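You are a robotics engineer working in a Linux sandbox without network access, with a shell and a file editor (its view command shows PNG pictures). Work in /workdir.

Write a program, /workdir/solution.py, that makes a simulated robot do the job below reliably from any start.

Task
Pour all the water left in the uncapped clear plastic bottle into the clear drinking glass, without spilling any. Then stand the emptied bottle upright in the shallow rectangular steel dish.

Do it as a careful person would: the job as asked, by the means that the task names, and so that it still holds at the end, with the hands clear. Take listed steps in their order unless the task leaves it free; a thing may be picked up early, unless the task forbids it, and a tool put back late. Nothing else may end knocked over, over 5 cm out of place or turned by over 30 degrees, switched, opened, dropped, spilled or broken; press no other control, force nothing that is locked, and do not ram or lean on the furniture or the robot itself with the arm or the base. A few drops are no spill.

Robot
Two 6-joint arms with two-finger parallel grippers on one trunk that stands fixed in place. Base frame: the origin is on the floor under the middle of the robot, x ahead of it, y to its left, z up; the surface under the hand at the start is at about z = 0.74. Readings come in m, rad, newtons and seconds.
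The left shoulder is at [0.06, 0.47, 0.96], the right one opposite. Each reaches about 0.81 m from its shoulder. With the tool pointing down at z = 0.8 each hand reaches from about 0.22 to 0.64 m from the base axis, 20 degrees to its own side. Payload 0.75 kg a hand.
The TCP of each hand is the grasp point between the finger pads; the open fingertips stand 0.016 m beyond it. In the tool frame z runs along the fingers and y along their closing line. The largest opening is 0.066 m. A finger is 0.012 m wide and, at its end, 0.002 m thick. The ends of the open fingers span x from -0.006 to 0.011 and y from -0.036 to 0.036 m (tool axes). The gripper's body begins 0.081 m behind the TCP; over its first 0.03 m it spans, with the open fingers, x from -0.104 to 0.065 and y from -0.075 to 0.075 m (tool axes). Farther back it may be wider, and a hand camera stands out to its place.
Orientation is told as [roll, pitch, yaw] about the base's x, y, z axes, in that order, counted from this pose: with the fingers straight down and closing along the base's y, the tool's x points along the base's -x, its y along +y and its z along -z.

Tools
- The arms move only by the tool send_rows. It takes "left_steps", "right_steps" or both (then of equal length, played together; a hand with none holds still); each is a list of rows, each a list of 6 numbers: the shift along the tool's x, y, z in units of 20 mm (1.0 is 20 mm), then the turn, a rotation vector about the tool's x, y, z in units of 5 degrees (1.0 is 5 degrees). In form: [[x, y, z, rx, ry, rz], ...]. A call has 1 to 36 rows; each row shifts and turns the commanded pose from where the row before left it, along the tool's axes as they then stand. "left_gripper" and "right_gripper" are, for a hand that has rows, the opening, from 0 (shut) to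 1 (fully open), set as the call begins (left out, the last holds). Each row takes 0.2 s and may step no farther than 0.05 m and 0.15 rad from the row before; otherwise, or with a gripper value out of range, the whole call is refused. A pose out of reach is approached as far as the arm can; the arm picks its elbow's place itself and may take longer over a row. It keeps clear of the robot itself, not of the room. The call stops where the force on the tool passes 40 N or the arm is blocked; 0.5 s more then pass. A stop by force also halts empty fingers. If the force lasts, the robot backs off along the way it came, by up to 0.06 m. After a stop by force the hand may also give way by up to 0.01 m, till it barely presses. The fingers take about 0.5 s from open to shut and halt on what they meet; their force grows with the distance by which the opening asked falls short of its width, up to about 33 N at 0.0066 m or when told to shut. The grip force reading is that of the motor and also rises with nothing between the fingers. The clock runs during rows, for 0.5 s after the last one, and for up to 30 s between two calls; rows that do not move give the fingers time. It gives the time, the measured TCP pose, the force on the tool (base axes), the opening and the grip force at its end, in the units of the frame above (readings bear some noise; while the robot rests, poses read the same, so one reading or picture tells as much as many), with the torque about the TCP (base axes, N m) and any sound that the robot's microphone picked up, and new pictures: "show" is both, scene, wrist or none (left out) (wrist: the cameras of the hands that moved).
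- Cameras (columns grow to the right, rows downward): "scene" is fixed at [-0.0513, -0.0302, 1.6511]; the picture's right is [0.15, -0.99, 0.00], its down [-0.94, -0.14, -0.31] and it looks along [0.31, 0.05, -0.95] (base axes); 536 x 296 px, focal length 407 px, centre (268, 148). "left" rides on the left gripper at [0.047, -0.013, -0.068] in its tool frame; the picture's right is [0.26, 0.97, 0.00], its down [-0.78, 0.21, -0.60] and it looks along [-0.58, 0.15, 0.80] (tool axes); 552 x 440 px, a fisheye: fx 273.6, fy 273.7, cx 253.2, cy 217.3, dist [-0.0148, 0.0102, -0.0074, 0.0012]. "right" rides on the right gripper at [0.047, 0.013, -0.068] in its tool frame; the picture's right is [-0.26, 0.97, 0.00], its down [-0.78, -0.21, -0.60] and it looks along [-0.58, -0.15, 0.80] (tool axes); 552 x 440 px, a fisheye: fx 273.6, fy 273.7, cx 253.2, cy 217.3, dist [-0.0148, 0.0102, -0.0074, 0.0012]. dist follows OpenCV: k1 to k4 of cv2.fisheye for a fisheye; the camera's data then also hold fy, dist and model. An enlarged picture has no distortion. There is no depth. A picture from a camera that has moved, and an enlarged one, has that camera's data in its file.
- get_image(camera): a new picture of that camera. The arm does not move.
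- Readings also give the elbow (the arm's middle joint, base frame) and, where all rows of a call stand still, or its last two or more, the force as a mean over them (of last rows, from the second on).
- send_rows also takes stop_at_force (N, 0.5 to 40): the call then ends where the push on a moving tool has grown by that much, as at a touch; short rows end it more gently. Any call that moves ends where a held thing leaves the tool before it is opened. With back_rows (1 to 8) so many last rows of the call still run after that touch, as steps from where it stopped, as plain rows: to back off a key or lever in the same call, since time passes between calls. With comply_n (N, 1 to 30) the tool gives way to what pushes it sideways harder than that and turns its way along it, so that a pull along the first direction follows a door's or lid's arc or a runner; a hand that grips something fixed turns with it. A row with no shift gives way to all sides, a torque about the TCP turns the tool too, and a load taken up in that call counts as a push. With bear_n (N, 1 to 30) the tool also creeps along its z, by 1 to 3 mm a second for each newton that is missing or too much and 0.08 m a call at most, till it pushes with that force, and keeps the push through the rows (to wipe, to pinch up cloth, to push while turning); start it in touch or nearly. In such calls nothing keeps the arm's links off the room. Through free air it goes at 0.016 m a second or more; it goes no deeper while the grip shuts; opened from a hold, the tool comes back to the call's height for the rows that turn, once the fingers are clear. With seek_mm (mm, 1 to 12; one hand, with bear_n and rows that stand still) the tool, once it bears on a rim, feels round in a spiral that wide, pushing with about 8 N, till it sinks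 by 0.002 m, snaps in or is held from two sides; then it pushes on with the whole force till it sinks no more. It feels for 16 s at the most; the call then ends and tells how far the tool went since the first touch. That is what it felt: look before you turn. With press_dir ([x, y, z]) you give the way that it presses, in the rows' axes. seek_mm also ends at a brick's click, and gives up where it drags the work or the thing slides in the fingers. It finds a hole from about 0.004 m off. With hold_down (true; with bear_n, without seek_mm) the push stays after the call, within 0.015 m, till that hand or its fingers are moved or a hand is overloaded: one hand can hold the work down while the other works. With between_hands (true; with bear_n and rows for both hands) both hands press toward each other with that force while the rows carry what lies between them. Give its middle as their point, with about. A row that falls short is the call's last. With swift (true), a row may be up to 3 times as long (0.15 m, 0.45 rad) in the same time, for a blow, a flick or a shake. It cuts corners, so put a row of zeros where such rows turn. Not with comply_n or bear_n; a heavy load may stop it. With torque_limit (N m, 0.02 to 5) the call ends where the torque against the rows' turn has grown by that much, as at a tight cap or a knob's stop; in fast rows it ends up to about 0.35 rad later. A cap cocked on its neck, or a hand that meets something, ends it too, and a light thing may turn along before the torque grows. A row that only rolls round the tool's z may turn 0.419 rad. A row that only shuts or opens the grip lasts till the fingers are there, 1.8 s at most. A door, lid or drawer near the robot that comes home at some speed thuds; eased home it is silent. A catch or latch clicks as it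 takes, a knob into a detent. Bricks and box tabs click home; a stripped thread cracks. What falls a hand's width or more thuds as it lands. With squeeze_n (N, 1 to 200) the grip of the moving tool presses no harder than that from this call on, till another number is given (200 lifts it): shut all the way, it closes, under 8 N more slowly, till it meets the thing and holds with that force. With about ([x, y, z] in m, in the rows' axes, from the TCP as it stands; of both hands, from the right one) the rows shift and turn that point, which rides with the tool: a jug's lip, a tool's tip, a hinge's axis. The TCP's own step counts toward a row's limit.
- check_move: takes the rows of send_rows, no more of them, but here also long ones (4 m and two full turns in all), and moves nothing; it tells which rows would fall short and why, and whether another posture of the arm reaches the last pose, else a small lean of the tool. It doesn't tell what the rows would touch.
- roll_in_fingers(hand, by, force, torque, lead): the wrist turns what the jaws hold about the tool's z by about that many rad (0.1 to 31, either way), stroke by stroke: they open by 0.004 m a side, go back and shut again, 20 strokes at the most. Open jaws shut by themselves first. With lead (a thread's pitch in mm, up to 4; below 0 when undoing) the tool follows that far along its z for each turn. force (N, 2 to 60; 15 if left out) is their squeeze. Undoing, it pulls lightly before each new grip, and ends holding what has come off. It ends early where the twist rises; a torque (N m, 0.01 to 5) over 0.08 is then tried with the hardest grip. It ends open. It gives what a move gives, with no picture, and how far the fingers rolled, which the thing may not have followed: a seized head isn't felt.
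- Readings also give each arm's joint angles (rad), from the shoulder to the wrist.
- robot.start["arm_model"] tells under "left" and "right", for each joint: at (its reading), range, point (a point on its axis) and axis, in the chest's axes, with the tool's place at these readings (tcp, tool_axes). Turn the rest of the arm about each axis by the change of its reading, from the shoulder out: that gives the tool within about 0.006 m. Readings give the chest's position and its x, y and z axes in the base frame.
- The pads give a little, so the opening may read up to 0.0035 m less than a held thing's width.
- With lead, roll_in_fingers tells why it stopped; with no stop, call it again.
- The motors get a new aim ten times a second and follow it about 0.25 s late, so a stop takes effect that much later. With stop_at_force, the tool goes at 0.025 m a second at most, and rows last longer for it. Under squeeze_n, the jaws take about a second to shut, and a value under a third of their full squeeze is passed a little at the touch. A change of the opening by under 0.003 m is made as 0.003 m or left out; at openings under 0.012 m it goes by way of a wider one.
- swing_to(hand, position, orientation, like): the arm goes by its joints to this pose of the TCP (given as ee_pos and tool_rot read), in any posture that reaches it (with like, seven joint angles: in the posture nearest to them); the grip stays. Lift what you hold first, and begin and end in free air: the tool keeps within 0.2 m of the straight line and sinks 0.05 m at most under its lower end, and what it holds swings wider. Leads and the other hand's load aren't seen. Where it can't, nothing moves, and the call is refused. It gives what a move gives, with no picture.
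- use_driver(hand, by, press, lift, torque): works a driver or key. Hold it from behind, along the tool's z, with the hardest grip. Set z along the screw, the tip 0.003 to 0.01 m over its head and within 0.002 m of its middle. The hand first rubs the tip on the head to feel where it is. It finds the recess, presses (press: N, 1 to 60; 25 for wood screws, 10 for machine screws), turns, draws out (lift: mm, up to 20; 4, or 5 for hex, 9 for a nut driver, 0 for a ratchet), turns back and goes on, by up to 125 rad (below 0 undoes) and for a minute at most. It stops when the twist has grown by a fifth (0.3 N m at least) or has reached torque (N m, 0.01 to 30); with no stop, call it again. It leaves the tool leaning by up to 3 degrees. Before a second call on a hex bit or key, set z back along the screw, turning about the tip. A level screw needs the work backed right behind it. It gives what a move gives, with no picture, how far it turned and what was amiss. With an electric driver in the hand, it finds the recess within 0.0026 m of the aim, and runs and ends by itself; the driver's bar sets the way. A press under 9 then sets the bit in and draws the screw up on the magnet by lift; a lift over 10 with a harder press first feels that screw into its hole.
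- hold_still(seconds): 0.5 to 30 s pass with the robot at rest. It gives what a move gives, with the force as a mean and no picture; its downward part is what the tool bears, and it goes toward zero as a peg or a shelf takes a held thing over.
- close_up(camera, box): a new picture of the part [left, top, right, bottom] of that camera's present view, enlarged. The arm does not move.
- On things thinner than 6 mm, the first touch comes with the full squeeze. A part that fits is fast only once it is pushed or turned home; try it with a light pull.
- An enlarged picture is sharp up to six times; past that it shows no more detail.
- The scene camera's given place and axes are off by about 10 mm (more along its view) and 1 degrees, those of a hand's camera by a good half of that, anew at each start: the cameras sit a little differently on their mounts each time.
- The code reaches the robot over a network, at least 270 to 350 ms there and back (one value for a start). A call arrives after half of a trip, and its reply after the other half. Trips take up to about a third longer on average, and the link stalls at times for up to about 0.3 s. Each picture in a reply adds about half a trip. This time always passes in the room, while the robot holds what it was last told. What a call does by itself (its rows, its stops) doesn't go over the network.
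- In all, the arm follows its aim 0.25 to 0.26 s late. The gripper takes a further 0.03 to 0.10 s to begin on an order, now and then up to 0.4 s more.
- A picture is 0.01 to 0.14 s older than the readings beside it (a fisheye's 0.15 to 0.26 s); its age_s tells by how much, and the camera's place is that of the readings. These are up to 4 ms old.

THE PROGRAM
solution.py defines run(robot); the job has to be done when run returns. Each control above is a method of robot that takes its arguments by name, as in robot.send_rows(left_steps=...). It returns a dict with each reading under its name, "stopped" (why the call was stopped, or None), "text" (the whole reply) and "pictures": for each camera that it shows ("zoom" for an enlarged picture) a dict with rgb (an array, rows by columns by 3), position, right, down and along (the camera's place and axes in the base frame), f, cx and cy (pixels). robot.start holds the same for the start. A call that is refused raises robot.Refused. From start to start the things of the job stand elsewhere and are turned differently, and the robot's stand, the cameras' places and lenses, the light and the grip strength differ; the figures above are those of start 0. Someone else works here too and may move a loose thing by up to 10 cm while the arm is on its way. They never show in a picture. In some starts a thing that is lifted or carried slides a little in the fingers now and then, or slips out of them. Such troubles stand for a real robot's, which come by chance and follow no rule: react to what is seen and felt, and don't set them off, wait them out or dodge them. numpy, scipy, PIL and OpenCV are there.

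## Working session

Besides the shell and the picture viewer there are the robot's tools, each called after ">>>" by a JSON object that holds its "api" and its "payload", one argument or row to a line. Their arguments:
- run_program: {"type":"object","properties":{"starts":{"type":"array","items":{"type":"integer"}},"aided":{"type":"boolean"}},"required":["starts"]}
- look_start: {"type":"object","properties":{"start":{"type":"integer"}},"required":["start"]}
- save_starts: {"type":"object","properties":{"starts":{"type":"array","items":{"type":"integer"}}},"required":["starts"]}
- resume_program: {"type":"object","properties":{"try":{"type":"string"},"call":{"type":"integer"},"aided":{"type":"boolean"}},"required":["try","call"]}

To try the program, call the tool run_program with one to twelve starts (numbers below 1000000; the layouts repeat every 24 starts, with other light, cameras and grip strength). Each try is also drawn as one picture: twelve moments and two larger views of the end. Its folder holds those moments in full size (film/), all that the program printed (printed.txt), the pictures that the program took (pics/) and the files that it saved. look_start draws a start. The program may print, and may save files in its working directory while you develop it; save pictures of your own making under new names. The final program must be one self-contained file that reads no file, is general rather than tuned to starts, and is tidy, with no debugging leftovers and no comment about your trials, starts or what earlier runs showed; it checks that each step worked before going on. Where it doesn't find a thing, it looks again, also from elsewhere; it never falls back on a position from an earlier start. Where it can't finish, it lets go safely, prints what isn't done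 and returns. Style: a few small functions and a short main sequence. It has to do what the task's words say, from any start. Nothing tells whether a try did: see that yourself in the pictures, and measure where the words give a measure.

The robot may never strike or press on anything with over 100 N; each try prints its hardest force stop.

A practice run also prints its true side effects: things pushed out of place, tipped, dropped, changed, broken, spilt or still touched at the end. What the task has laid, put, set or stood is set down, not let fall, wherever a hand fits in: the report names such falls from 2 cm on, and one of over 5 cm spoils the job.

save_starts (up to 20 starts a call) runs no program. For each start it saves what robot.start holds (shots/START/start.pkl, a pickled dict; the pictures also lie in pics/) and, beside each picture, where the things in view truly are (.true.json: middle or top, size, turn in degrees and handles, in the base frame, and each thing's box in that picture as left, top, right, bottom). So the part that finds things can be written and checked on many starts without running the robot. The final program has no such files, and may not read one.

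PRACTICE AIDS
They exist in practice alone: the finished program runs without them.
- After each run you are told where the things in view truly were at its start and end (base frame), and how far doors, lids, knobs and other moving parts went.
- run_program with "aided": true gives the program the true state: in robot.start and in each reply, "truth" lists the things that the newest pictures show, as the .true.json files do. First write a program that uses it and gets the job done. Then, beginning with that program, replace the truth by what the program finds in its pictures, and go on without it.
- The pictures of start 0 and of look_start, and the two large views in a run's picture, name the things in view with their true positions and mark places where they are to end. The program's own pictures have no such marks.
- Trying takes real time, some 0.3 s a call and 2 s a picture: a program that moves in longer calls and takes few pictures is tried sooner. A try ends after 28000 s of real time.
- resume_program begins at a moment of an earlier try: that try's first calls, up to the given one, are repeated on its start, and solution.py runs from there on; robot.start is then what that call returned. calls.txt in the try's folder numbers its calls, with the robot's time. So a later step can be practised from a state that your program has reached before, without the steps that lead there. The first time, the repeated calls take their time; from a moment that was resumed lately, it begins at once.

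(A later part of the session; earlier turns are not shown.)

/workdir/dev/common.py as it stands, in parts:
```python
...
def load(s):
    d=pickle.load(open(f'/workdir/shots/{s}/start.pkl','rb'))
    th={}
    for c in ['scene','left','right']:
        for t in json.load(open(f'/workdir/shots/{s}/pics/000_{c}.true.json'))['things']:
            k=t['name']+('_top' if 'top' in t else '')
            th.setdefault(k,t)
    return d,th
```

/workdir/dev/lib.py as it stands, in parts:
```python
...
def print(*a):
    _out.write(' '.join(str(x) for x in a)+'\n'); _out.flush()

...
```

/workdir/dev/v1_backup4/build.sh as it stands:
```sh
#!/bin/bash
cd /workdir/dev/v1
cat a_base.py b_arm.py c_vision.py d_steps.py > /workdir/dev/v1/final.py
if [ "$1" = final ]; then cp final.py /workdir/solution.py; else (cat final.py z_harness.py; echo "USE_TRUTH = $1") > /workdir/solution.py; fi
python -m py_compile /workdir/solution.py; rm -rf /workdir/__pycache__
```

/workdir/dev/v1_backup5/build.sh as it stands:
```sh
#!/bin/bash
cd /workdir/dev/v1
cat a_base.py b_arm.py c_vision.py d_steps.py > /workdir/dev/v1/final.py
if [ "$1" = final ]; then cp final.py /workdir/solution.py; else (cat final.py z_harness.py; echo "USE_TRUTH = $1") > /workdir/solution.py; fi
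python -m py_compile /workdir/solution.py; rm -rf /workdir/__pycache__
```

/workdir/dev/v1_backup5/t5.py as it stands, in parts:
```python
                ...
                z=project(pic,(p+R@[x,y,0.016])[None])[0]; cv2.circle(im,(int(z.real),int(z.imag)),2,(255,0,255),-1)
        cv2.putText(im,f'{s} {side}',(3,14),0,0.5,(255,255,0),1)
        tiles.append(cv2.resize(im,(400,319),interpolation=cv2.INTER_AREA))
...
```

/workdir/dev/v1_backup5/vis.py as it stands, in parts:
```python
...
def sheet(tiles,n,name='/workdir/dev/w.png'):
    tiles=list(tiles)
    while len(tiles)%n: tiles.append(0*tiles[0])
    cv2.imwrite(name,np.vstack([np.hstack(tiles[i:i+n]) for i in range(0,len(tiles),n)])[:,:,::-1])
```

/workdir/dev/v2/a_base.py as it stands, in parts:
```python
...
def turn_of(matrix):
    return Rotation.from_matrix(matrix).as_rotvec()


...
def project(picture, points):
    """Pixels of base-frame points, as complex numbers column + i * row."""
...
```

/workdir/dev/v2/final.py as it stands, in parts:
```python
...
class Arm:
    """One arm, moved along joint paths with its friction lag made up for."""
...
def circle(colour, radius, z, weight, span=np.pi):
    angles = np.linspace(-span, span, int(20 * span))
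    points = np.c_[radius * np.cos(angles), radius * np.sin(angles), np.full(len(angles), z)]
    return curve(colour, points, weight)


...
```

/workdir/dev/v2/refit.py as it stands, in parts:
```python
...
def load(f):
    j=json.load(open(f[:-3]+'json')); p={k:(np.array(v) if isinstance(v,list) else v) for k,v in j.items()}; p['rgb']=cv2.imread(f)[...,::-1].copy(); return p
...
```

```bash
cd /workdir/dev/v2; cat c_vision.py
```

```text
# ---------------------------------------------------------------- seeing

GREY, YELLOW, GREEN = range(3)
Thing = namedtuple("Thing", "name height round blur least_match most_lean turns outline marks",
                   defaults=[()])


def curve(colour, points, weight):
    """Rows of (start, end, colour, weight), one for each piece of an edge."""
    count = len(points) - 1
    return np.c_[points[:-1], points[1:], np.full((count, 2), [colour, weight / count])]


def circle(colour, radius, z, weight, span=np.pi):
    angles = np.linspace(-span, span, int(20 * span))
    points = np.c_[radius * np.cos(angles), radius * np.sin(angles), np.full(len(angles), z)]
    return curve(colour, points, weight)


def rectangle(length, width, z, weight):
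    corners = np.array([[1, 1], [-1, 1], [-1, -1], [1, -1], [1, 1]]) * [length / 2, width / 2]
    return np.vstack([curve(GREY, np.linspace([*a, z], [*b, z], 22), weight / 4)
                      for a, b in zip(corners, corners[1:])])


def flanks(low, high, weight):
    """The two sides of a round body, seen from its x axis, between two (radius, z)."""
    return np.vstack([curve(GREY, np.linspace([0.002, side * low[0], low[1]],
                                              [0.002, side * high[0], high[1]], 16), weight / 2)
                      for side in (-1, 1)])


# Origins: the grip on the bottle's axis, the middle of the glass's rim, the dish's floor.
NECK_RING = circle(YELLOW, 0.0148, 0.2 - GRIP, 0.24, span=1.4)
LABEL_HEM = circle(GREEN, 0.032, 0.063 - GRIP, 0.14, span=1.4)
BOTTLE = Thing("bottle", GRIP, round=True, blur=0.0005, least_match=0.38, most_lean=25,
               turns=[[lean, 0, 0] for lean in (-0.16, -0.08, 0, 0.08, 0.16)],
               outline=np.vstack([NECK_RING, LABEL_HEM,
                                  circle(GREY, 0.0122, 0.2125 - GRIP, 0.08),
                                  circle(GREY, 0.032, 0.1113 - GRIP, 0.14, span=1.4),
                                  circle(GREEN, 0.032, 0.1115 - GRIP, 0.22),
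                                  flanks((0.0318, 0.064 - GRIP), (0.0318, 0.112 - GRIP), 0.24)]),
               marks=(NECK_RING, LABEL_HEM))
GLASS = Thing("glass", 0.092, round=True, blur=0.001, least_match=0.52, most_lean=14,
              turns=[[0, 0, 0]],
              outline=np.vstack([circle(GREY, 0.0387, -0.0015, 0.85),
                                 circle(GREEN, 0.0387, -0.0015, -0.6),     # unlike the label
                                 flanks((0.037, -0.05), (0.0395, -0.005), 0.15)]))
DISH = Thing("dish", 0.002, round=False, blur=0.0013, least_match=0.5, most_lean=14,
             turns=[[0, 0, yaw] for yaw in np.radians(range(0, 180, 10))],
             outline=np.vstack([rectangle(0.117, 0.0875, 0.0165, 0.85),
                                rectangle(0.12, 0.09, -0.003, 0.15)]))
THINGS = BOTTLE, GLASS, DISH


def edge_map(layer, faint):
    """How surely each pixel lies on an edge, with twice the edge's direction as phase."""
    down, right = np.gradient(layer)
    along = down - 1j * right
    return along ** 2 / (abs(along) ** 2 + faint ** 2)


def edge_maps(picture):
    """Maps of the sharp edges in grey, of yellow, and of the edges of green."""
    image = cv2.GaussianBlur(picture["rgb"].astype(np.float32), (0, 0), 0.7) + 12
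    red, green, blue = np.moveaxis(np.log(image), 2, 0)
    tint = np.minimum(red, green) - blue - abs(red - green)
    leaf = green - np.maximum(red, blue)
    return np.array([edge_map(green - cv2.GaussianBlur(green, (0, 0), 2), 0.015),
                     np.clip((tint - np.median(tint) - 0.15) / 0.3, 0, 1),
                     edge_map(np.maximum(leaf - np.median(leaf), 0.05), 0.03)], np.complex64)


def soften(picture, maps, place, blur):
    """The maps blurred by as many pixels as the length blur (m) takes up at the place."""
    pixels = max(blur * picture["f"] / np.linalg.norm(place - picture["position"]), 0.7)
    pairs = maps.view(np.float32).reshape(*maps.shape, 2)
    soft = np.array([cv2.GaussianBlur(pair, (0, 0), pixels) for pair in pairs])
    return soft.view(np.complex64)[..., 0]


def match(picture, maps, outline, places, turns):
    """The share of the outline that lies on like edges, for each of the poses."""
    starts, ends = (project(picture, places[:, None] + outline[:, k:k + 3] @ turns.swapaxes(1, 2))
                    for k in (0, 3))
    colours, weights = outline[:, 6].astype(int), outline[:, 7]
    middle = (starts + ends) / 2
    rows, columns = np.rint(middle.imag).astype(int), np.rint(middle.real).astype(int)
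    inside = (rows >= 0) & (rows < maps.shape[1]) & (columns >= 0) & (columns < maps.shape[2])
    edges = maps[colours, rows * inside, columns * inside] * inside
    way = np.exp(-2j * np.angle(ends - starts) * (colours != YELLOW))
    return (edges * way).real @ weights / weights[weights > 0].sum()


def facing(picture, places, axis):
    """Axes for things at these places: z along the axis and x toward the camera."""
    side = unit(np.cross(axis, picture["position"] - places))
    return np.stack([np.cross(side, axis), side, np.broadcast_to(axis, side.shape)], axis=-1)


def fit(picture, maps, thing, guess, shift, lean):
    """The thing's best pose within about shift (m) and lean (rad) of the guess, and its match.

    Clouds of trial poses, begun at several ranges, contract on ever sharper maps.
    """
    random = np.random.default_rng(0)
    R = facing(picture, guess.p, guess.R[:, 2]) if thing.round else guess.R
    pivot = thing.outline[:, :3].mean(axis=0)
    centre = guess.p + R @ pivot
    sight = centre - picture["position"]
    spread = np.diag([shift] * 3 + [lean, lean, 0 if thing.round else lean]) ** 2
    spread[:3, :3] += np.outer(sight, sight) * 0.02 ** 2
    cost = 0.003 / np.repeat([0.06 * np.linalg.norm(sight), lean], 3) ** 2
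    clouds = [(np.r_[sight * nearer, 0, 0, 0], spread) for nearer in np.linspace(-0.08, 0.08, 5)]
    for blur in np.geomspace(shift / 2 + thing.blur, thing.blur, 4):
        soft, shares = soften(picture, maps, centre, blur), []
        for k, (mean, spread) in enumerate(clouds):
            for _ in range(5):
                tries = random.multivariate_normal(mean, spread, 150, check_valid="ignore")
                turns = R @ Rotation.from_rotvec(tries[:, 3:]).as_matrix()
                places = centre + tries[:, :3] - turns @ pivot
                matches = match(picture, soft, thing.outline, places, turns) - tries ** 2 @ cost
                best = tries[np.argsort(-matches)[:20]]
                spread = 0.3 * spread + 0.7 * (best - mean).T @ (best - mean) / len(best)
                mean = best.mean(axis=0)
            clouds[k] = mean, spread
            shares.append(matches.max())
    mean = clouds[np.argmax(shares)][0]
    R = R @ turn(mean[3:])
    return Pose(centre + mean[:3] - R @ pivot, R), max(shares)


def search(picture, maps, thing, guess, reach):
    """The likeliest poses of the thing within reach (m) of the guess, from a coarse grid."""
    sight = guess.p - picture["position"]
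    distance, view = np.linalg.norm(sight), facing(picture, guess.p + UP, unit(sight))
    span = 1.5 * reach + 0.03
    steps = [np.arange(-span, span, distance * share) for share in (0.011, 0.011, 0.07)]
    offsets = np.stack(np.meshgrid(*steps), axis=-1).reshape(-1, 3) @ view.T
    places = guess.p + offsets[(abs(offsets) < [reach, reach, 0.04]).all(axis=1)]
    rays, axes = unit(places - picture["position"]), facing(picture, places, guess.R[:, 2])
    soft = soften(picture, maps, guess.p, 0.006 * distance)
    turns = [turn(vector) for vector in thing.turns]
    parts = np.array_split(np.arange(len(places)), len(places) // 1000 + 1)
    matches = np.hstack([[match(picture, soft, thing.outline[::3], places[part], axes[part] @ R)
                          for R in turns] for part in parts])
    for _ in range(4):
        j, k = np.unravel_index(np.argmax(matches), matches.shape)
        yield Pose(places[k], axes[k] @ turns[j])
        matches[:, np.linalg.norm(rays - rays[k], axis=1) < 0.035] = -1


def surround(thing, pose, margin):
    """Points that enclose the thing with a margin (m), of at most 0.04 m up and down."""
    points = pose.p + thing.outline[:, :3] @ pose.R.T
    steps = np.diag([margin, margin, min(margin, 0.04)])
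    return np.vstack([points + step for step in (*steps, *-steps)])


def shows(picture, thing, pose):
    """Whether the picture bears out the thing's outline and each of its marks at this pose."""
    maps = soften(picture, edge_maps(picture), pose.p, thing.blur)
    return all(match(picture, maps, part, pose.p[None], pose.R[None])[0] > thing.least_match / 2
               for part in (thing.outline, *thing.marks))


def spot(eye, thing, guess, reach):
    """The thing's pose within reach (m) of the guess, from where the eye is now, or None."""
    picture = eye.zoom(surround(thing, guess, reach))
    maps = edge_maps(picture)
    fits = [fit(picture, maps, thing, pose, 0.004, 0.06)
            for pose in search(picture, maps, thing, guess, reach)]
    for pose, share in sorted(fits, key=lambda found: -found[1])[:2]:
        if share > 0.6 * thing.least_match:
            close = eye.zoom(surround(thing, pose, 0.01))
            pose, share = fit(close, edge_maps(close), thing, pose, 0.002, 0.04)
            near = (abs(pose.p - guess.p) < [reach + 0.03, reach + 0.03, 0.07]).all()
            aligned = tilt_of(guess.R.T @ pose.R[:, 2]) < thing.most_lean
            if near and aligned and share > thing.least_match and shows(close, thing, pose):
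                return pose
    return None


def still_there(eye, thing, pose):
    """Whether the thing is where the eye, unmoved since, has seen it."""
    return shows(eye.zoom(surround(thing, pose, 0.01)), thing, pose)
```

```bash
cd /workdir/dev/v2; cat d_steps.py; cat build.sh
```

```text
# ---------------------------------------------------------------- looking

def holding(hand):
    return 0.012 < hand.width < 0.0645


def firm(hand):
    """Whether the fingers sit on the bottle's straight body, and not up on its taper."""
    return holding(hand) and hand.width > 0.046


def hang(hand):
    """How high above its foot the fingers hold the bottle, as far as their opening tells."""
    return GRIP if firm(hand) else np.interp(hand.width, *TAPER)


def roll_of(hand):
    """Degrees by which the hand tilts the bottle, going by its readings."""
    return tilt_of(hand.R @ level(0)[2])


def standing(thing, place):
    return Pose(at_height(place, TABLE + thing.height), np.eye(3))


def watch(eye, point, skip=0):
    """Take the eye to where it sees the point from aside and above; skip asks for another view."""
    views = []
    for elevation, bearing in product((44, 38, 32, 26), (90, 70, 110, 50)):
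        view = eye.aim(point, eye.inward * np.radians(bearing), np.radians(elevation),
                       0.44 + 0.004 * (44 - elevation))
        if view.p[0] > STAND_EDGE + 0.05 and eye.ease([view], LOOK_POSTURE) > 0.1:
            views.append(view)
    for view in views[skip:] + views[:skip]:
        try:
            eye.swing(eye.joints_for(view, LOOK_POSTURE))
            return True
        except eye.robot.Refused:
            continue
    return False


def find(eye, thing, places, height, skip=0):
    """Look for a thing round the place where it was, from several sides if need be."""
    for other, shift in product(range(3), (0.0, -0.08, 0.08)):
        middle = at_height(places[thing.name], height) + [0, eye.inward * shift, 0]
        pose = watch(eye, middle, skip + other) and spot(eye, thing, standing(thing, middle), 0.13)
        if pose and tilt_of(pose.R[:, 2]) < 8 + 2 * other:
            places[thing.name] = pose.p
            return pose
    raise Failed(f"the {thing.name} was not found again")


def note_glass(eye, bottle, places):
    """Note the glass's place if this view shows it, too, on the same table as the bottle."""
    glass = spot(eye, GLASS, standing(GLASS, places["glass"]), 0.13)
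    if glass and abs((glass.p - bottle.p) @ bottle.R[:, 2] + GRIP - GLASS.height) < 0.02:
        places["glass"] = glass.p


def survey(arms, places):
    """Scan the table with both hands' cameras, and note the things' places by name."""
    for (skip, x), eye in product(enumerate((0.36, 0.46, 0.28)), arms):
        for arm in arms:
            arm.park()
        for y in (0.3, 0.14, -0.02):
            middle = np.array([x, -eye.inward * y, 0.82])
            missing = [thing for thing in THINGS if thing.name not in places]
            for thing in missing if missing and watch(eye, middle, skip) else []:
                pose = spot(eye, thing, standing(thing, middle), 0.14)
                if pose:
                    places[thing.name] = pose.p
        if len(places) == len(THINGS):
            eye.park()
            return
    raise Failed(f"of the bottle, the glass and the dish, only {sorted(places)} could be found")


def measure(hand, eye, target, place, reach):
    """See the held bottle against the pose of a standing thing.

    In terms of the hand's readings, that thing is within reach (m) of the place.
    Returns its exact place and the bottle's true axis, or None if the bottle is not seen.
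    """
    bottle = spot(eye, BOTTLE, Pose(hand.p + target.p - place, hand.R @ level(0).T), reach)
    if bottle is None:
        return None
    to_level = turn_between(target.R[:, 2], UP)
    return hand.p - to_level @ (bottle.p - target.p), to_level @ bottle.R[:, 2]


# ---------------------------------------------------------------- planning

def behind(place, R, distance):
    """The pose with the axes R that lies so far behind the place."""
    return Pose(place - distance * np.cross(R[:, 1], UP), R)


def peering(place, R, distance):
    """A pose behind the grip from which the hand's own camera sees the whole bottle."""
    return behind(place, R @ turn([0, 0.18, 0]), distance)


def pouring_axis(hand, R):
    """The level axis about which the hand with the axes R tilts the bottle's mouth to the robot."""
    return turn(-hand.inward * SKEW * UP) @ np.cross(R[:, 1], UP) * -hand.inward


def pour_pose(hand, rim, R, tilt, droop=0.0):
    """The hand's pose from which the bottle, tilted so far (degrees), pours into the glass.

    The mouth stays short of the rim's middle, as the stream arcs forward, and
    as low as the bottle's foot and the gripper's body allow.
    """
    cos, sin = np.cos(np.radians(tilt)), np.sin(np.radians(tilt))
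    out = np.cross(UP, pouring_axis(hand, R))
    height = np.interp(cos, (-0.34, 0, 1), (0.055, 0.06, 0.33))
    mouth = rim + (0.022 + 0.012 * cos) * out + height * UP
    grip = mouth - (MOUTH - GRIP) * (cos * UP - sin * out)
    R = turn(pouring_axis(hand, R) * np.radians(tilt + droop)) @ R
    x, _, z = (grip + CORNERS @ R.T).T
    clear = grip[2] + max(0, *np.minimum(STAND_TOP + 0.025 - z, 3 * (STAND_EDGE + 0.025 - x)))
    return Pose(at_height(grip, min(clear, TABLE + HIGH + hang(hand))), R)


def key_poses(hand, thing, place, R):
    """Poses that the hand passes, in order, in its work at the thing with the level axes R."""
    high, entry, low = (at_height(place, z) for z in (ALOFT, TABLE + ENTRY, TABLE + GRIP))
    if thing is BOTTLE:
        return [peering(high, R, 0.08), peering(entry, R, 0.13), peering(entry, R, 0.08),
                Pose(entry, R), Pose(low, R), Pose(low + HIGH * UP, R)]
    if thing is GLASS:
        rim = standing(GLASS, place).p
        return [pour_pose(hand, rim, R, tilt) for tilt in range(0, 141, 20)]
    return [behind(low + 0.06 * UP, R, 0.06), Pose(low, R),
            behind(entry, R, 0.06), behind(high, R, 0.06)]


def room(pose, glass):
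    """How far (m) the gripper's body keeps beside or above the glass."""
    corners = pose.p + CORNERS @ pose.R.T - standing(GLASS, glass).p
    return np.maximum(np.linalg.norm(corners[:, :2], axis=1) - 0.04, corners[:, 2]).min()


def plan(hand, thing, places):
    """The level tool axes that suit the work at the thing best, and the arm's ease with them."""
    place = places[thing.name]
    away = unit(at_height(place - hand.points[0], 0))
    headings = np.arctan2(away[1], away[0]) + hand.inward * np.radians(range(0, 91, 10))
    options = [level(heading) for heading in headings]
    eases = [min(hand.ease(key_poses(hand, thing, place + error * away, R), LEVEL_POSTURE)
                 for error in (0, 0.05)) for R in options]
    if thing is GLASS:      # the eye sees the pour best when the bottle tilts across its view
        merits = eases - 0.2 * np.maximum(1.3 + SKEW - hand.inward * headings, 0)
    else:
        gaps = [room(Pose(standing(BOTTLE, place).p, R), places["glass"]) for R in options]
        merits = eases = np.minimum(eases, 8 * np.array(gaps))
    best = np.argmax(merits - 0.003 * np.arange(len(options)))
    return options[best], eases[best]


def roles(arms, places):
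    """The arms as (hand, eye): the hand is the one that does the job with more ease."""
    def merit(arm):
        pick, tip, put = (plan(arm, thing, places)[1] for thing in THINGS)
        return min(pick + 0.1, tip, 0.3), put
    return sorted(arms, key=merit, reverse=True)


# ---------------------------------------------------------------- handling

def close_in(hand, eye, seen, R):
    """Bring the open fingers round the bottle's taper, guided by the hand's own camera.

    False if the bottle does not stay where the eye has seen it.
    """
    bottle, rise = standing(BOTTLE, seen.p), ENTRY - GRIP
    for distance, reach in ((0.13, 0.07), (0.08, 0.02)):
        hand.move(*peering(bottle.p + rise * UP, R, distance))
        bottle = spot(hand, BOTTLE, bottle, reach)
        if bottle is None:
            return False
    R, entry = turn_between(UP, bottle.R[:, 2]) @ R, bottle.p + rise * bottle.R[:, 2]
    hand.move(*behind(entry, R, 0.05))
    return still_there(eye, BOTTLE, seen) and hand.move(*behind(entry, R, -0.008), 0.01)


def clasp(hand):
    """Feel the height on the taper, slide the open fingers down it and shut them on the body."""
    place, R = hand.p, hand.R
    hand.fingers(0)
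    if holding(hand):
        place = place + (GRIP - np.interp(hand.width, *TAPER)) * UP
        hand.fingers(1)
        hand.move(place, R, 0.006)
        hand.fingers(0)
    return firm(hand)


def touch_down(hand):
    """Lower the bottle in small steps until the hand no longer follows."""
    start = Pose(hand.p, hand.R)
    for z in np.arange(hand.p[2] - 0.006, TABLE + GRIP - 0.06, -0.006):
        before = hand.p[2]
        if holding(hand):
            hand.send(list(hand.lead([Pose(at_height(start.p, z), start.R)])))
        if hand.p[2] > max(z + 0.007, before - 0.003):
            return


def let_go(hand):
    """Open, rise to where the bottle is narrow, draw back and rise clear."""
    place, R = hand.p + (ENTRY - GRIP) * UP, hand.R
    hand.fingers(1)
    hand.move(place, R, 0.008)
    hand.move(*behind(place + 0.05 * UP, R, 0.06), 0.01)
    hand.move(at_height(hand.p, ALOFT), levelled(R))


def lift(hand, eye, seen):
    """Lift the bottle off the table. False if it stays behind."""
    hand.picked_at = Pick(hand.p, hand.R, seen, eye.q)
    if not (hand.move(hand.p + LIFT * UP, hand.R, 0.012) and firm(hand)):
        return False
    bottle = spot(eye, BOTTLE, Pose(seen.p + LIFT * UP, seen.R), 0.03)
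    return bottle is None or bottle.p[2] - seen.p[2] > LIFT / 2


def pick_up(hand, eye, places):
    """Take the bottle and lift it; grip anew if it slides."""
    for attempt in range(12):
        bottle = find(eye, BOTTLE, places, 0.85, attempt // 2 % 3)
        note_glass(eye, bottle, places)
        R = plan(hand, BOTTLE, places)[0]
        hand.swing(hand.joints_for(key_poses(hand, BOTTLE, bottle.p, R)[0], LEVEL_POSTURE))
        hand.fingers(1)
        if not still_there(eye, BOTTLE, bottle):
            continue
        if not (close_in(hand, eye, bottle, R) and clasp(hand)):
            let_go(hand)
        elif not lift(hand, eye, bottle):
            put_back(hand, eye, places)
        else:
            return
    raise Failed("the bottle could not be held")


def way_to(hand, goal, places, berth):
    """Poses that take the bottle to the goal: high within berth (m) of the glass, else low.

    They pass the place that it was taken from, if that is on the way, as the
    table is known to be clear there.
    """
    def clear(p):
        lift = max(np.interp(apart(p, places["glass"]), (berth, berth + 0.08), (HIGH, LIFT)),
                   np.interp(apart(p, places["dish"]), (0.13, 0.17), (LIFT + 0.02, LIFT)))
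        return at_height(p, TABLE + lift + hang(hand))

    now = Pose(hand.p, hand.R)
    by = hand.picked_at if apart(hand.picked_at.p, goal.p) < apart(now.p, goal.p) else now
    way = [Pose(clear(p), R) for p, R in line(now, by, 0.015) + line(by, goal, 0.015)]
    return line(now, way[0], 0.012) + way + line(way[-1], goal, 0.012)


def carry(hand, eye, goal, places, berth=0.18):
    """Carry the bottle to the goal pose, with the eye out of the way. False if it slips."""
    eye.park()
    arrived = hand.follow(way_to(hand, goal, places, berth))
    places["bottle"] = hand.p
    return arrived and holding(hand)


def straighten(hand, eye):
    """Turn the held bottle as upright as the eye, from the same view, saw it stand."""
    place, _, stood, view = hand.picked_at
    if abs(eye.q - view).max() > 0.05:
        eye.swing(view)
    for _ in range(2):
        seen = measure(hand, eye, stood, place + (hang(hand) - GRIP) * UP, 0.05)
        if not seen or tilt_of(seen[1]) < 4:
            return
        hand.move(hand.p, turn_between(seen[1], UP) @ hand.R, 0.012)


def put_back(hand, eye, places):
    """Stand the bottle where it was taken from, and take the hand away."""
    place, R = hand.picked_at[:2]
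    for _ in range(3):
        if holding(hand) and apart(hand.p, place) > 0.02:
            carry(hand, eye, Pose(at_height(place, TABLE + 0.025 + hang(hand)), R), places)
    if holding(hand):
        with suppress(Failed, hand.robot.Refused):
            straighten(hand, eye)
    touch_down(hand)
    let_go(hand)


def bring_over(hand, eye, thing, places, attempt):
    """Carry the bottle to above the thing. Returns its pose, or None if they have not met."""
    place = places[thing.name]
    goal = key_poses(hand, thing, place, plan(hand, thing, places)[0])[0]
    berth, look_at = (0.18, 0.9) if thing is GLASS else (0.08, 0.85)
    if not carry(hand, eye, goal, places, berth):
        put_back(hand, eye, places)
        return None
    pose = find(eye, thing, places, look_at, attempt % 3)
    return pose if apart(pose.p, place) < 0.06 else None


# ---------------------------------------------------------------- the job

def tip(hand, rim, R, droop, goal, rate):
    """Bring the bottle over the glass to the tilt goal (degrees), by rate degrees a row."""
    tilt = roll_of(hand) - droop
    hand.move(*pour_pose(hand, rim, R, tilt, droop), 0.01)
    angles = np.linspace(tilt, goal, int(abs(goal - tilt) / rate) + 2)
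    hand.follow([pour_pose(hand, rim, R, angle, droop) for angle in angles])


def tip_out(hand, eye, glass):
    """Tilt the bottle stage by stage, aiming anew at each, and right it. True if it is emptied."""
    R, rim, sight = levelled(hand.R), standing(GLASS, glass.p).p, unit(glass.p - eye.p)
    across, aimed_at, stage, droop, ranges = pouring_axis(hand, R), rim, 0, 0.0, []
    try:
        for _ in range(len(POUR_STAGES) + 5):
            tip(hand, rim, R, droop, *POUR_STAGES[stage])
            aimed_at, roll = rim, roll_of(hand)
            if not (holding(hand) and still_there(eye, GLASS, glass)):
                return False
            seen = measure(hand, eye, glass, rim, 0.03 if stage else 0.07)
            if seen:
                rim = seen[0] - (MOUTH - GRIP) * (seen[1] @ across) * across
                ranges.append(rim @ sight)      # what one picture tells least well
                rim += (np.median(ranges) - ranges[-1]) * sight
                droop = np.clip(roll - tilt_of(seen[1]), -10, 15)
            elif roll - droop < FLOW_TILT:
                return False
            if roll - droop > EMPTY_TILT:
                hand.robot.hold_still(seconds=2)
                return True
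            if POUR_STAGES[stage][0] > FLOW_TILT or np.linalg.norm(rim - aimed_at) < 0.01:
                stage = min(stage + 1, len(POUR_STAGES) - 1)
        return False
    finally:
        tip(hand, aimed_at, R, droop, 0, 4)


def pour(hand, eye, places):
    for attempt in range(8):
        if not holding(hand):
            pick_up(hand, eye, places)
        glass = bring_over(hand, eye, GLASS, places, attempt)
        if holding(hand) and not firm(hand) and attempt < 3:
            put_back(hand, eye, places)
        elif glass and tip_out(hand, eye, glass):
            return
    raise Failed("the bottle could not be kept over the glass")


def stands_in(eye, dish):
    """Whether the eye sees the bottle upright on the floor of the dish."""
    bottle = spot(eye, BOTTLE, standing(BOTTLE, dish.p), 0.04)
    if not (bottle and still_there(eye, DISH, dish)):
        return False
    foot = dish.R.T @ (bottle.p - GRIP * bottle.R[:, 2] - dish.p)
    return tilt_of(dish.R.T @ bottle.R[:, 2]) < 6 and (abs(foot) < [0.03, 0.018, 0.018]).all()


def lower_into(hand, eye, dish):
    """Steer the bottle upright over the middle of the dish and set it on the floor."""
    floor, R = standing(DISH, dish.p).p + (hang(hand) - GRIP) * UP, hand.R
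    for gap, reach in [(0.07, 0.07)] + [(0.035, 0.03)] * 4:
        hand.move(floor + (GRIP + gap) * UP, R, 0.012)
        seen = (holding(hand) and still_there(eye, DISH, dish)
                and measure(hand, eye, dish, floor, reach))
        if not seen:
            return False
        floor, axis = seen
        R = turn_between(axis, UP) @ hand.R
        if gap < 0.05 and apart(hand.p - GRIP * axis, floor) < 0.004 and tilt_of(axis) < 3:
            break
    hand.move(floor + (GRIP + 0.01) * UP, R, 0.006)
    touch_down(hand)
    return stands_in(eye, dish)


def stand_in_dish(hand, eye, places):
    for attempt in range(6):
        if plan(hand, DISH, places)[1] < min(0.12, plan(eye, DISH, places)[1]):
            if holding(hand):
                put_back(hand, eye, places)
            hand, eye = eye, hand
        if not holding(hand):
            pick_up(hand, eye, places)
        dish = bring_over(hand, eye, DISH, places, attempt)
        if dish and (lower_into(hand, eye, dish) or not holding(hand)):
            let_go(hand)
            if stands_in(eye, dish):
                return
    raise Failed("the bottle could not be stood in the dish")


def clear_hands(arms, places):
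    """Stand the bottle on the table if a hand still holds it, and take the hands away."""
    for hand, eye in (arms, arms[::-1]):
        with suppress(Failed, hand.robot.Refused):
            if holding(hand):
                put_back(hand, eye, places)
        with suppress(Failed, hand.robot.Refused):
            if hand.p[2] < ALOFT - 0.1 and roll_of(hand) < 20:
                touch_down(hand)
                let_go(hand)


def run(robot):
    arms = [Arm(robot, "left"), Arm(robot, "right")]
    to_do = {pour: "pouring the water into the glass",
             stand_in_dish: "standing the bottle in the dish"}
    for _ in range(3):
        places = {}
        try:
            survey(arms, places)
            hand, eye = roles(arms, places)
            for step in list(to_do):
                step(hand, eye, places)
                del to_do[step]
            return
        except (Failed, robot.Refused) as trouble:
            reason = trouble
        clear_hands(arms, places)
        if any(map(holding, arms)):
            break
    print(f"Not done: {' and '.join(to_do.values())}, because {reason}.")
#!/bin/bash
cd /workdir/dev/v2
cat a_base.py b_arm.py c_vision.py d_steps.py > /workdir/dev/v2/final.py
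if [ "$1" = final ]; then cp final.py /workdir/solution.py; else (cat final.py z_harness.py; echo "USE_TRUTH = $1") > /workdir/solution.py; fi
python -m py_compile /workdir/solution.py; rm -rf /workdir/__pycache__
```

```bash
cd /workdir; awk '$1+0>=170 && $1+0<=245 || /spot (2[0-9]|3[0-9]) /' runs/041_start48121/out.txt | head -90; cat dev/v2/z_harness.py; cat dev/v2/show.py
```

```text
   spot 21 pour/tip_out/measure right bottle [0.486 0.34  0.874] [-0.976 -0.215  0.025] off [ 0.001 -0.029 -0.026] [0.59 0.25 0.27 0.26 0.6 ] 2.3s
   spot 23 pour/tip_out/measure right bottle [0.463 0.336 0.912] [-0.849 -0.228 -0.477] off [-0.002 -0.027 -0.025] [0.57 0.56 0.55 0.26 0.58] 2.1s
   spot 25 pour/tip_out/measure right bottle [0.445 0.332 0.933] [-0.666 -0.162 -0.728] off [-0.002 -0.027 -0.026] [0.59 0.58 0.23 0.56 0.59] 2.3s
   spot 26 stand_in_dish/put_back/straighten/straighten/measure right bottle [0.278 0.055 0.844] [-0.063 -0.096  0.993] off [-0.005 -0.039 -0.021] [0.6  0.57 0.27 0.54 0.63] 2.4s
 174.8 l stand_in_dish/put_back/straighten/straighten [0.275 0.096 0.879] w 0.0588  [0.281, 0.093, 0.854] 1 0.747 
   spot 27 stand_in_dish/put_back/straighten/straighten/measure right bottle [0.275 0.054 0.84 ] [-0.029  0.043  0.999] off [-0.004 -0.039 -0.023] [0.63 0.63 0.6  0.6  0.66] 2.3s
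 179.2 l stand_in_dish/put_back/touch_down      [0.274 0.096 0.872] w 0.0588  [0.28, 0.094, 0.847] 1 0.74 
 180.3 l stand_in_dish/put_back/touch_down      [0.275 0.096 0.871] w 0.0588  [0.28, 0.093, 0.847] 0 0.74 
 181.6 l stand_in_dish/put_back/touch_down      [0.276 0.094 0.871] w 0.0588  [0.281, 0.091, 0.847] 1 0.739 
 183.2 l stand_in_dish/put_back/let_go/fingers  [0.276 0.095 0.864] w 0.066  [0.281, 0.093, 0.846] 0 0.74 
 186.0 l stand_in_dish/put_back/let_go          [0.276 0.095 0.931] w 0.066  [0.28, 0.093, 0.846] 0 0.74 
 188.6 l stand_in_dish/put_back/let_go          [0.296 0.149 0.981] w 0.066  [0.28, 0.093, 0.846] 0 0.74 
 190.6 l stand_in_dish/put_back/let_go          [0.296 0.151 1.081] w 0.066  [0.28, 0.093, 0.846] 0 0.74 
 193.7 l stand_in_dish/pick_up/find/watch/swing/park/swing [0.538 0.421 1.201] w 0.066  [0.28, 0.093, 0.846] 0 0.74 
 195.9 l stand_in_dish/pick_up/find/watch/swing [0.272 0.334 1.135] w 0.066  [0.28, 0.093, 0.846] 0 0.74 
   spot 28 stand_in_dish/pick_up/find left bottle [0.294 0.098 0.865] [-0.037  0.02   0.999] off [0.014 0.005 0.01 ] [0.54 0.33 0.23 0.53 0.64] 2.4s
   spot 29 stand_in_dish/pick_up/note_glass left glass None None off None [ 0.58  0.4   0.28  0.27 -0.   -0.  ] 1.8s
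 204.3 r stand_in_dish/pick_up/swing/park/swing [ 0.537 -0.422  1.203] w 0.066  [0.28, 0.093, 0.846] 0 0.74 
 207.6 r stand_in_dish/pick_up/swing            [0.304 0.021 1.079] w 0.066  [0.28, 0.093, 0.846] 0 0.74 
 209.2 r stand_in_dish/pick_up/fingers          [0.304 0.021 1.079] w 0.066  [0.28, 0.093, 0.846] 0 0.74 
 212.5 r stand_in_dish/pick_up/close_in         [ 0.314 -0.031  0.914] w 0.066  [0.28, 0.093, 0.846] 0 0.74 
   spot 31 stand_in_dish/pick_up/close_in right bottle [0.272 0.073 0.831] [-0.055  0.026  0.998] off [-0.007 -0.02  -0.024] [0.65 0.64 0.36 0.65 0.66] 2.7s
 217.7 r stand_in_dish/pick_up/close_in         [ 0.286 -0.007  0.889] w 0.066  [0.28, 0.093, 0.846] 0 0.74 
   spot 32 stand_in_dish/pick_up/close_in right bottle [0.27  0.076 0.833] [-0.065  0.031  0.997] off [-0.009 -0.018 -0.022] [0.64 0.64 0.64 0.63 0.63] 2.5s
 222.4 r stand_in_dish/pick_up/close_in         [0.272 0.027 0.893] w 0.066  [0.28, 0.093, 0.846] 0 0.74 
 225.2 r stand_in_dish/pick_up/close_in         [0.263 0.087 0.891] w 0.066  [0.275, 0.104, 0.848] 6 0.738 
 227.4 r stand_in_dish/pick_up/clasp/fingers    [0.264 0.087 0.891] w 0.0  [0.337, 0.249, 0.771] 90 0.732 
 229.0 r stand_in_dish/pick_up/let_go/fingers   [0.264 0.088 0.89 ] w 0.0654  [0.338, 0.249, 0.771] 90 0.731 
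 231.6 r stand_in_dish/pick_up/let_go           [0.264 0.087 0.942] w 0.0654  [0.338, 0.249, 0.771] 90 0.731 
 232.8 r stand_in_dish/pick_up/let_go           [0.264 0.088 0.95 ] w 0.0654  [0.338, 0.249, 0.771] 90 0.731 
 235.4 r stand_in_dish/pick_up/let_go           [0.272 0.028 1.002] w 0.0654  [0.338, 0.249, 0.771] 90 0.731 
 237.2 r stand_in_dish/pick_up/let_go           [0.27  0.026 1.076] w 0.0654  [0.338, 0.249, 0.771] 90 0.731 
 238.3 l stand_in_dish/pick_up/find/watch/swing [0.291 0.335 1.133] w 0.066  [0.338, 0.249, 0.771] 90 0.731 
   spot 34 stand_in_dish/pick_up/find left bottle None None off None [0.2  0.2  0.2  0.23] 2.0s
 242.2 l stand_in_dish/pick_up/find/watch/swing [0.295 0.414 1.133] w 0.066  [0.338, 0.249, 0.771] 90 0.731 
   spot 35 stand_in_dish/pick_up/find left bottle None None off None [0.19 0.21 0.2  0.2 ] 2.2s
   spot 36 stand_in_dish/pick_up/find left bottle None None off None [0.2 0.2 0.2 0.2] 2.0s
   spot 37 stand_in_dish/pick_up/find left bottle None None off None [0.17 0.19 0.16 0.13] 2.1s
   spot 38 stand_in_dish/pick_up/find left bottle None None off None [0.21 0.2  0.22 0.23 0.21] 2.6s
   spot 39 stand_in_dish/pick_up/find left bottle None None off None [0.18 0.14 0.17 0.14] 2.0s


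# ================================================================ development harness
import pickle, inspect, traceback, builtins, time
np.set_printoptions(precision=3, suppress=True, linewidth=200)
LOG, CALLS, TRUE, WET = [], [], {}, True
NAMES = {'bottle': 'water bottle', 'glass': 'tumbler', 'dish': 'steel parts dish', "bottle's neck": 'water bottle'}
_out = open('out.txt', 'w')
def note(*a): _out.write(' '.join(str(x) for x in a) + '\n'); _out.flush()
def where():
    names = [f.function for f in inspect.stack(0)[1:][::-1]]
    names = names[len(names) - names[::-1].index('run'):]
    return '/'.join(n for n in names if n not in ('call', 'send', 'follow', 'spot', 'move', 'still_there', '<lambda>', 'entry'))
class Spy:
    def __init__(s, robot): s.r = robot; s.start = robot.start; s.Refused = robot.Refused; s.pics = []; s.keep(robot.start)
    def keep(s, r):
        for t in r.get('truth') or []:
            if 'centre' in t: TRUE[t['name']] = t
    def __getattr__(s, name):
        def call(**kw):
            r = getattr(s.r, name)(**kw); s.keep(r)
            if name in ('get_image', 'close_up'):
                s.pics.append(list(r['pictures'].values())[0])
            else:
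                side = kw.get('hand') or ('left' if 'left_steps' in kw else 'right'); b = TRUE.get('water bottle', {})
                extra = [l for l in r['text'].split('\n') if not l.startswith(('left_', 'right_', 'time', 'chest', 'left joints', 'right joints', 'truth'))]
                note(f"{r['time_s']:6.1f} {side[0]} {where():38s}", np.array(r[side + '_ee_pos']), 'w', r[side + '_width'], r['stopped'] or '', b.get('centre', ''), b.get('tilt', ''), b.get('foot_top_z', [''])[0], extra or '')
            return r
        return call
_spot, _run, _follow = spot, run, Arm.follow
def follow(self, poses):
    ok = _follow(self, poses); e = (self.p - poses[-1].p) * 1000
    CALLS.append(dict(side=self.side, err=e, lag=self.lag.copy(), q=self.q, where=where()))
    if abs(e).max() > 4: note('         err', e.round(), 'lag', self.lag[:, 1])
    return ok
Arm.follow = follow
def true_pose(thing, guess):
    t = TRUE.get(NAMES[thing.name])
    if not t: return None
    c = np.array(t['centre'])
    if thing is DISH: return Pose(at_height(c, TABLE + 0.002), turn(UP * np.radians(t['yaw'])))
    if thing is GLASS: return Pose(at_height(c, 0.832), np.eye(3))
    axis = guess.R[:, 2]
    if t['tilt'] > 30:
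        flat = unit(axis * [1, 1, 0]); a = np.radians(t['tilt']); axis = flat * np.sin(a) + UP * np.cos(a)
    return Pose(c + (GRIP - 0.106) * axis, turn_between(UP, axis))
_fit, FITS = fit, []
def fit(*a):
    r = _fit(*a); FITS.append((tuple(r[0]), r[1])); return r
def entry(eye, thing, guess, reach, got, **more):
    true = true_pose(thing, Pose(*got) if got else guess)
    LOG.append(dict(where=where(), side=eye.side, thing=thing.name, guess=tuple(guess), reach=reach, got=got and tuple(got), true=true and tuple(true), fits=list(FITS),
                    pics=eye.robot.pics, truth={k: TRUE.get(k) for k in set(NAMES.values())}, arms={a.side: (a.p, a.R, a.width) for a in ARMS}, **more))
    return true
def spot(eye, thing, guess, reach, *a):
    eye.robot.pics = []; t0 = time.process_time(); FITS.clear()
    got = _spot(eye, thing, guess, reach, *a); true = entry(eye, thing, guess, reach, got)
    note(f'   spot {len(LOG) - 1} {where()} {eye.side} {thing.name}', got and got.p, got and got.R[:, 2], 'off', got and true and got.p - true.p, np.array([f[1] for f in FITS]).round(2), f'{time.process_time() - t0:.1f}s')
    return got
_still = still_there
def still_there(eye, thing, pose):
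    eye.robot.pics = []; FITS.clear()
    if thing is GLASS and WET: eye.zoom(surround(thing, Pose(pose.p - 0.09 * UP, pose.R), 0.06)[::2])
    got = _still(eye, thing, pose); entry(eye, thing, pose, 0, pose, still=got)
    pic = eye.robot.pics[-1]; share = match(pic, soften(pic, edge_maps(pic), pose.p, 0.001), thing.outline, pose.p[None], pose.R[None])[0]
    note(f'   still {len(LOG) - 1} {where()} {thing.name} {share:.2f}', '' if got else 'NOT THERE')
    return got
ARMS = []
_init = Arm.__init__
def init(self, *a): _init(self, *a); ARMS.append(self)
Arm.__init__ = init
def run(robot):
    try: _run(Spy(robot))
    except Exception: note(traceback.format_exc()); builtins.print(traceback.format_exc()[-150:])
    finally: pickle.dump(LOG, open('log.pkl', 'wb')); pickle.dump(CALLS, open('calls.pkl', 'wb'))
from vis import *
TH={t.name:t for t in (BOTTLE,GLASS,DISH)}
def tile(run,i,k,size=400,crop=True):
    L=pickle.load(open(f'/workdir/runs/{run}/log.pkl','rb'))[i]; pic=L['pics'][min(k,len(L['pics'])-1)]
    items=[(TH[L['thing']],Pose(*L['got']))] if L['got'] else []
    if k==0 or not items:
        im=np.zeros((552,552,3),np.uint8); h,w=pic['rgb'].shape[:2]; im[:h,:w]=pic['rgb']
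        for t,P in items:
            for z in project(pic,P.p+t.outline[::2,:3]@P.R.T): cv2.circle(im,(int(z.real),int(z.imag)),1,(255,0,255),-1)
        im=cv2.resize(im,(size,size),interpolation=cv2.INTER_AREA); cv2.putText(im,f"{run} {i} {L['thing']}",(3,size-5),0,0.45,(255,255,0),1); return im
    return draw(pic,items,size,0.1,f"{run} {i} {L['thing']}")
if __name__=='__main__':
    items=eval(sys.argv[1]); n=int(sys.argv[2]) if len(sys.argv)>2 else 4
    sheet([tile(r,i,k,1600//n) for r,i,k in items],n)
```

View /workdir/runs/041_start48121/film.png

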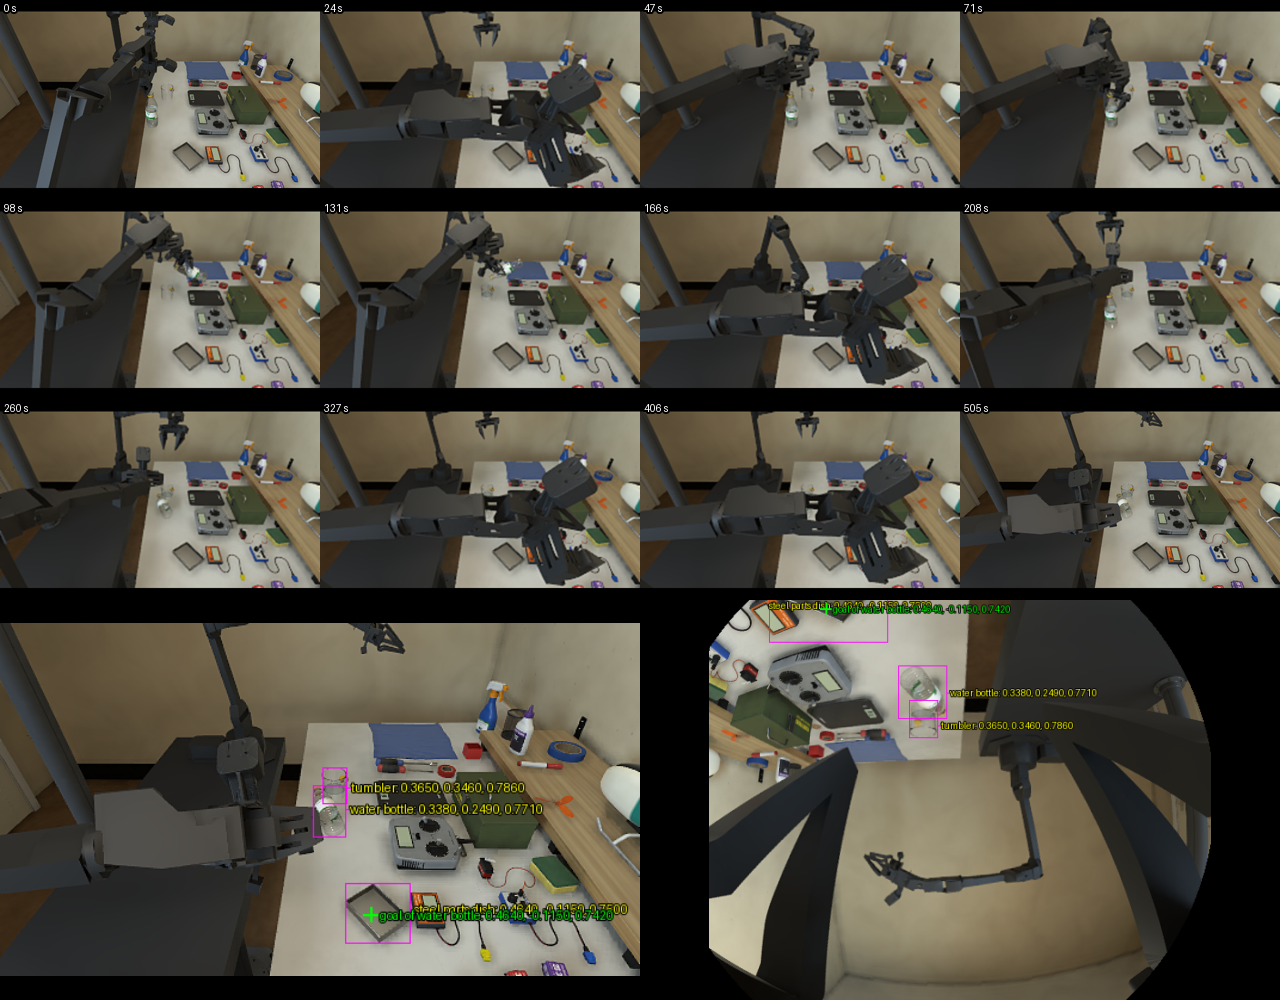

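```bash
cd /workdir; ls shots | tr '\n' ' '; ls runs/041_start48121/pics | head -5; cat dev/v2/vis.py; ls shots/0 shots/0/pics 2>/dev/null
```

```text
0 1 10 11 12 13 14 15 16 17 18 19 2 20 21 22 23 24 25 26 27 28 29 3 30 31 32 33 34 35 36 37 38 39 4 5 6 7 8 9 000_left.json
000_left.png
000_right.json
000_right.png
000_scene.json
import sys,time,pickle; sys.path.insert(0,'/workdir/dev')
exec(''.join(open('/workdir/dev/v2/'+f).read() for f in ('a_base.py','b_arm.py','c_vision.py')))
from common import load
np.set_printoptions(precision=3,suppress=True,linewidth=220)
NAMES={'bottle':'water bottle','glass':'tumbler','dish':'steel parts dish',"bottle's neck":'water bottle'}
def draw(pic,items,size=400,pad=0.25,text=''):
    allp=np.concatenate([project(pic,P.p+t.outline[:,:3]@P.R.T) for t,P in items]) if items else np.array([0,552+440j])
    c=complex((allp.real.min()+allp.real.max())/2,(allp.imag.min()+allp.imag.max())/2); h=max(np.ptp(allp.real),np.ptp(allp.imag))*(0.5+pad)
    k=size/(2*h); M=np.array([[k,0,size/2-k*c.real],[0,k,size/2-k*c.imag]])
    im=cv2.warpAffine(np.ascontiguousarray(pic['rgb']),M,(size,size),flags=cv2.INTER_CUBIC)
    for t,P in items:
        u=(project(pic,P.p+(t.outline[:,:3]+t.outline[:,3:6])/2@P.R.T)-c)*k+size/2*(1+1j)
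        for z in u: cv2.circle(im,(int(z.real*16),int(z.imag*16)),14,(255,0,255),-1,cv2.LINE_AA,4)
    cv2.putText(im,text,(3,14),0,0.45,(0,0,0),3); cv2.putText(im,text,(3,14),0,0.45,(255,255,0),1)
    return im
def sheet(tiles,n,name='/workdir/dev/w.png'):
    tiles=list(tiles)
    while len(tiles)%n: tiles.append(0*tiles[0])
    cv2.imwrite(name,np.vstack([np.hstack(tiles[i:i+n]) for i in range(0,len(tiles),n)])[:,:,::-1])
shots/0:
pics
start.pkl

shots/0/pics:
000_left.json
000_left.png
000_left.true.json
000_right.json
000_right.png
000_right.true.json
000_scene.json
000_scene.png
000_scene.true.json
```

>>> {"api": "save_starts", "payload": {
  "starts": [48121,718233]
}}

```text
shots/48121: start.pkl, pics/000_scene.true.json, pics/000_right.true.json, pics/000_left.true.json
shots/718233: start.pkl, pics/000_scene.true.json, pics/000_right.true.json, pics/000_left.true.json
```

```bash
cd /workdir/dev/v2; cat > tips.py <<'E'
from vis import *
class Rb: pass
tiles=[]
for s in sys.argv[1:]:
    st=pickle.load(open(f'/workdir/shots/{s}/start.pkl','rb')); rb=Rb(); rb.start=st
    for side in ('left','right'):
        a=Arm(rb,side); pic=st['pictures'][side]; im=np.ascontiguousarray(pic['rgb']).copy()
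        im=np.clip(255*(im/255.)**0.6,0,255).astype(np.uint8)
        pts=np.array([[x,y,0.016] for x in (-0.006,0.011) for y in (-0.036,-0.033,0.033,0.036)]+[[0,0,0]])
        for z in project(pic,a.p+pts@a.R.T): cv2.circle(im,(int(z.real),int(z.imag)),2,(255,0,255),-1)
        cv2.putText(im,f"{s} {side}",(3,14),0,0.5,(255,255,0),1)
        print(s,side,a.mount.p*1000,np.degrees(turn_of(a.mount.R)),a.width, pic['f'],pic['cx'],pic['cy'])
        tiles.append(im[100:])
sheet(tiles,2)
E
python tips.py 48121 0 1 2
```

```text
48121 left [ 48.608 -12.829 -66.849] [-31.194 -23.825  72.421] 0.066 273.6 253.2 217.3
48121 right [ 48.314  12.877 -68.319] [-25.662 -33.345 100.851] 0.066 273.6 253.2 217.3
0 left [ 48.336 -12.262 -67.198] [-31.127 -23.946  72.411] 0.066 273.6 253.2 217.3
0 right [ 47.752  13.31  -68.504] [-25.587 -33.414 100.805] 0.066 273.6 253.2 217.3
1 left [ 48.375 -11.264 -66.324] [-31.269 -23.947  72.474] 0.0659 273.6 253.2 217.3
1 right [ 47.716  13.569 -68.93 ] [-25.718 -33.388 100.836] 0.0659 273.6 253.2 217.3
2 left [ 46.64  -13.027 -66.568] [-31.104 -23.939  72.418] 0.066 273.6 253.2 217.3
2 right [ 47.13   12.124 -68.616] [-25.595 -33.347 100.78 ] 0.066 273.6 253.2 217.3
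```

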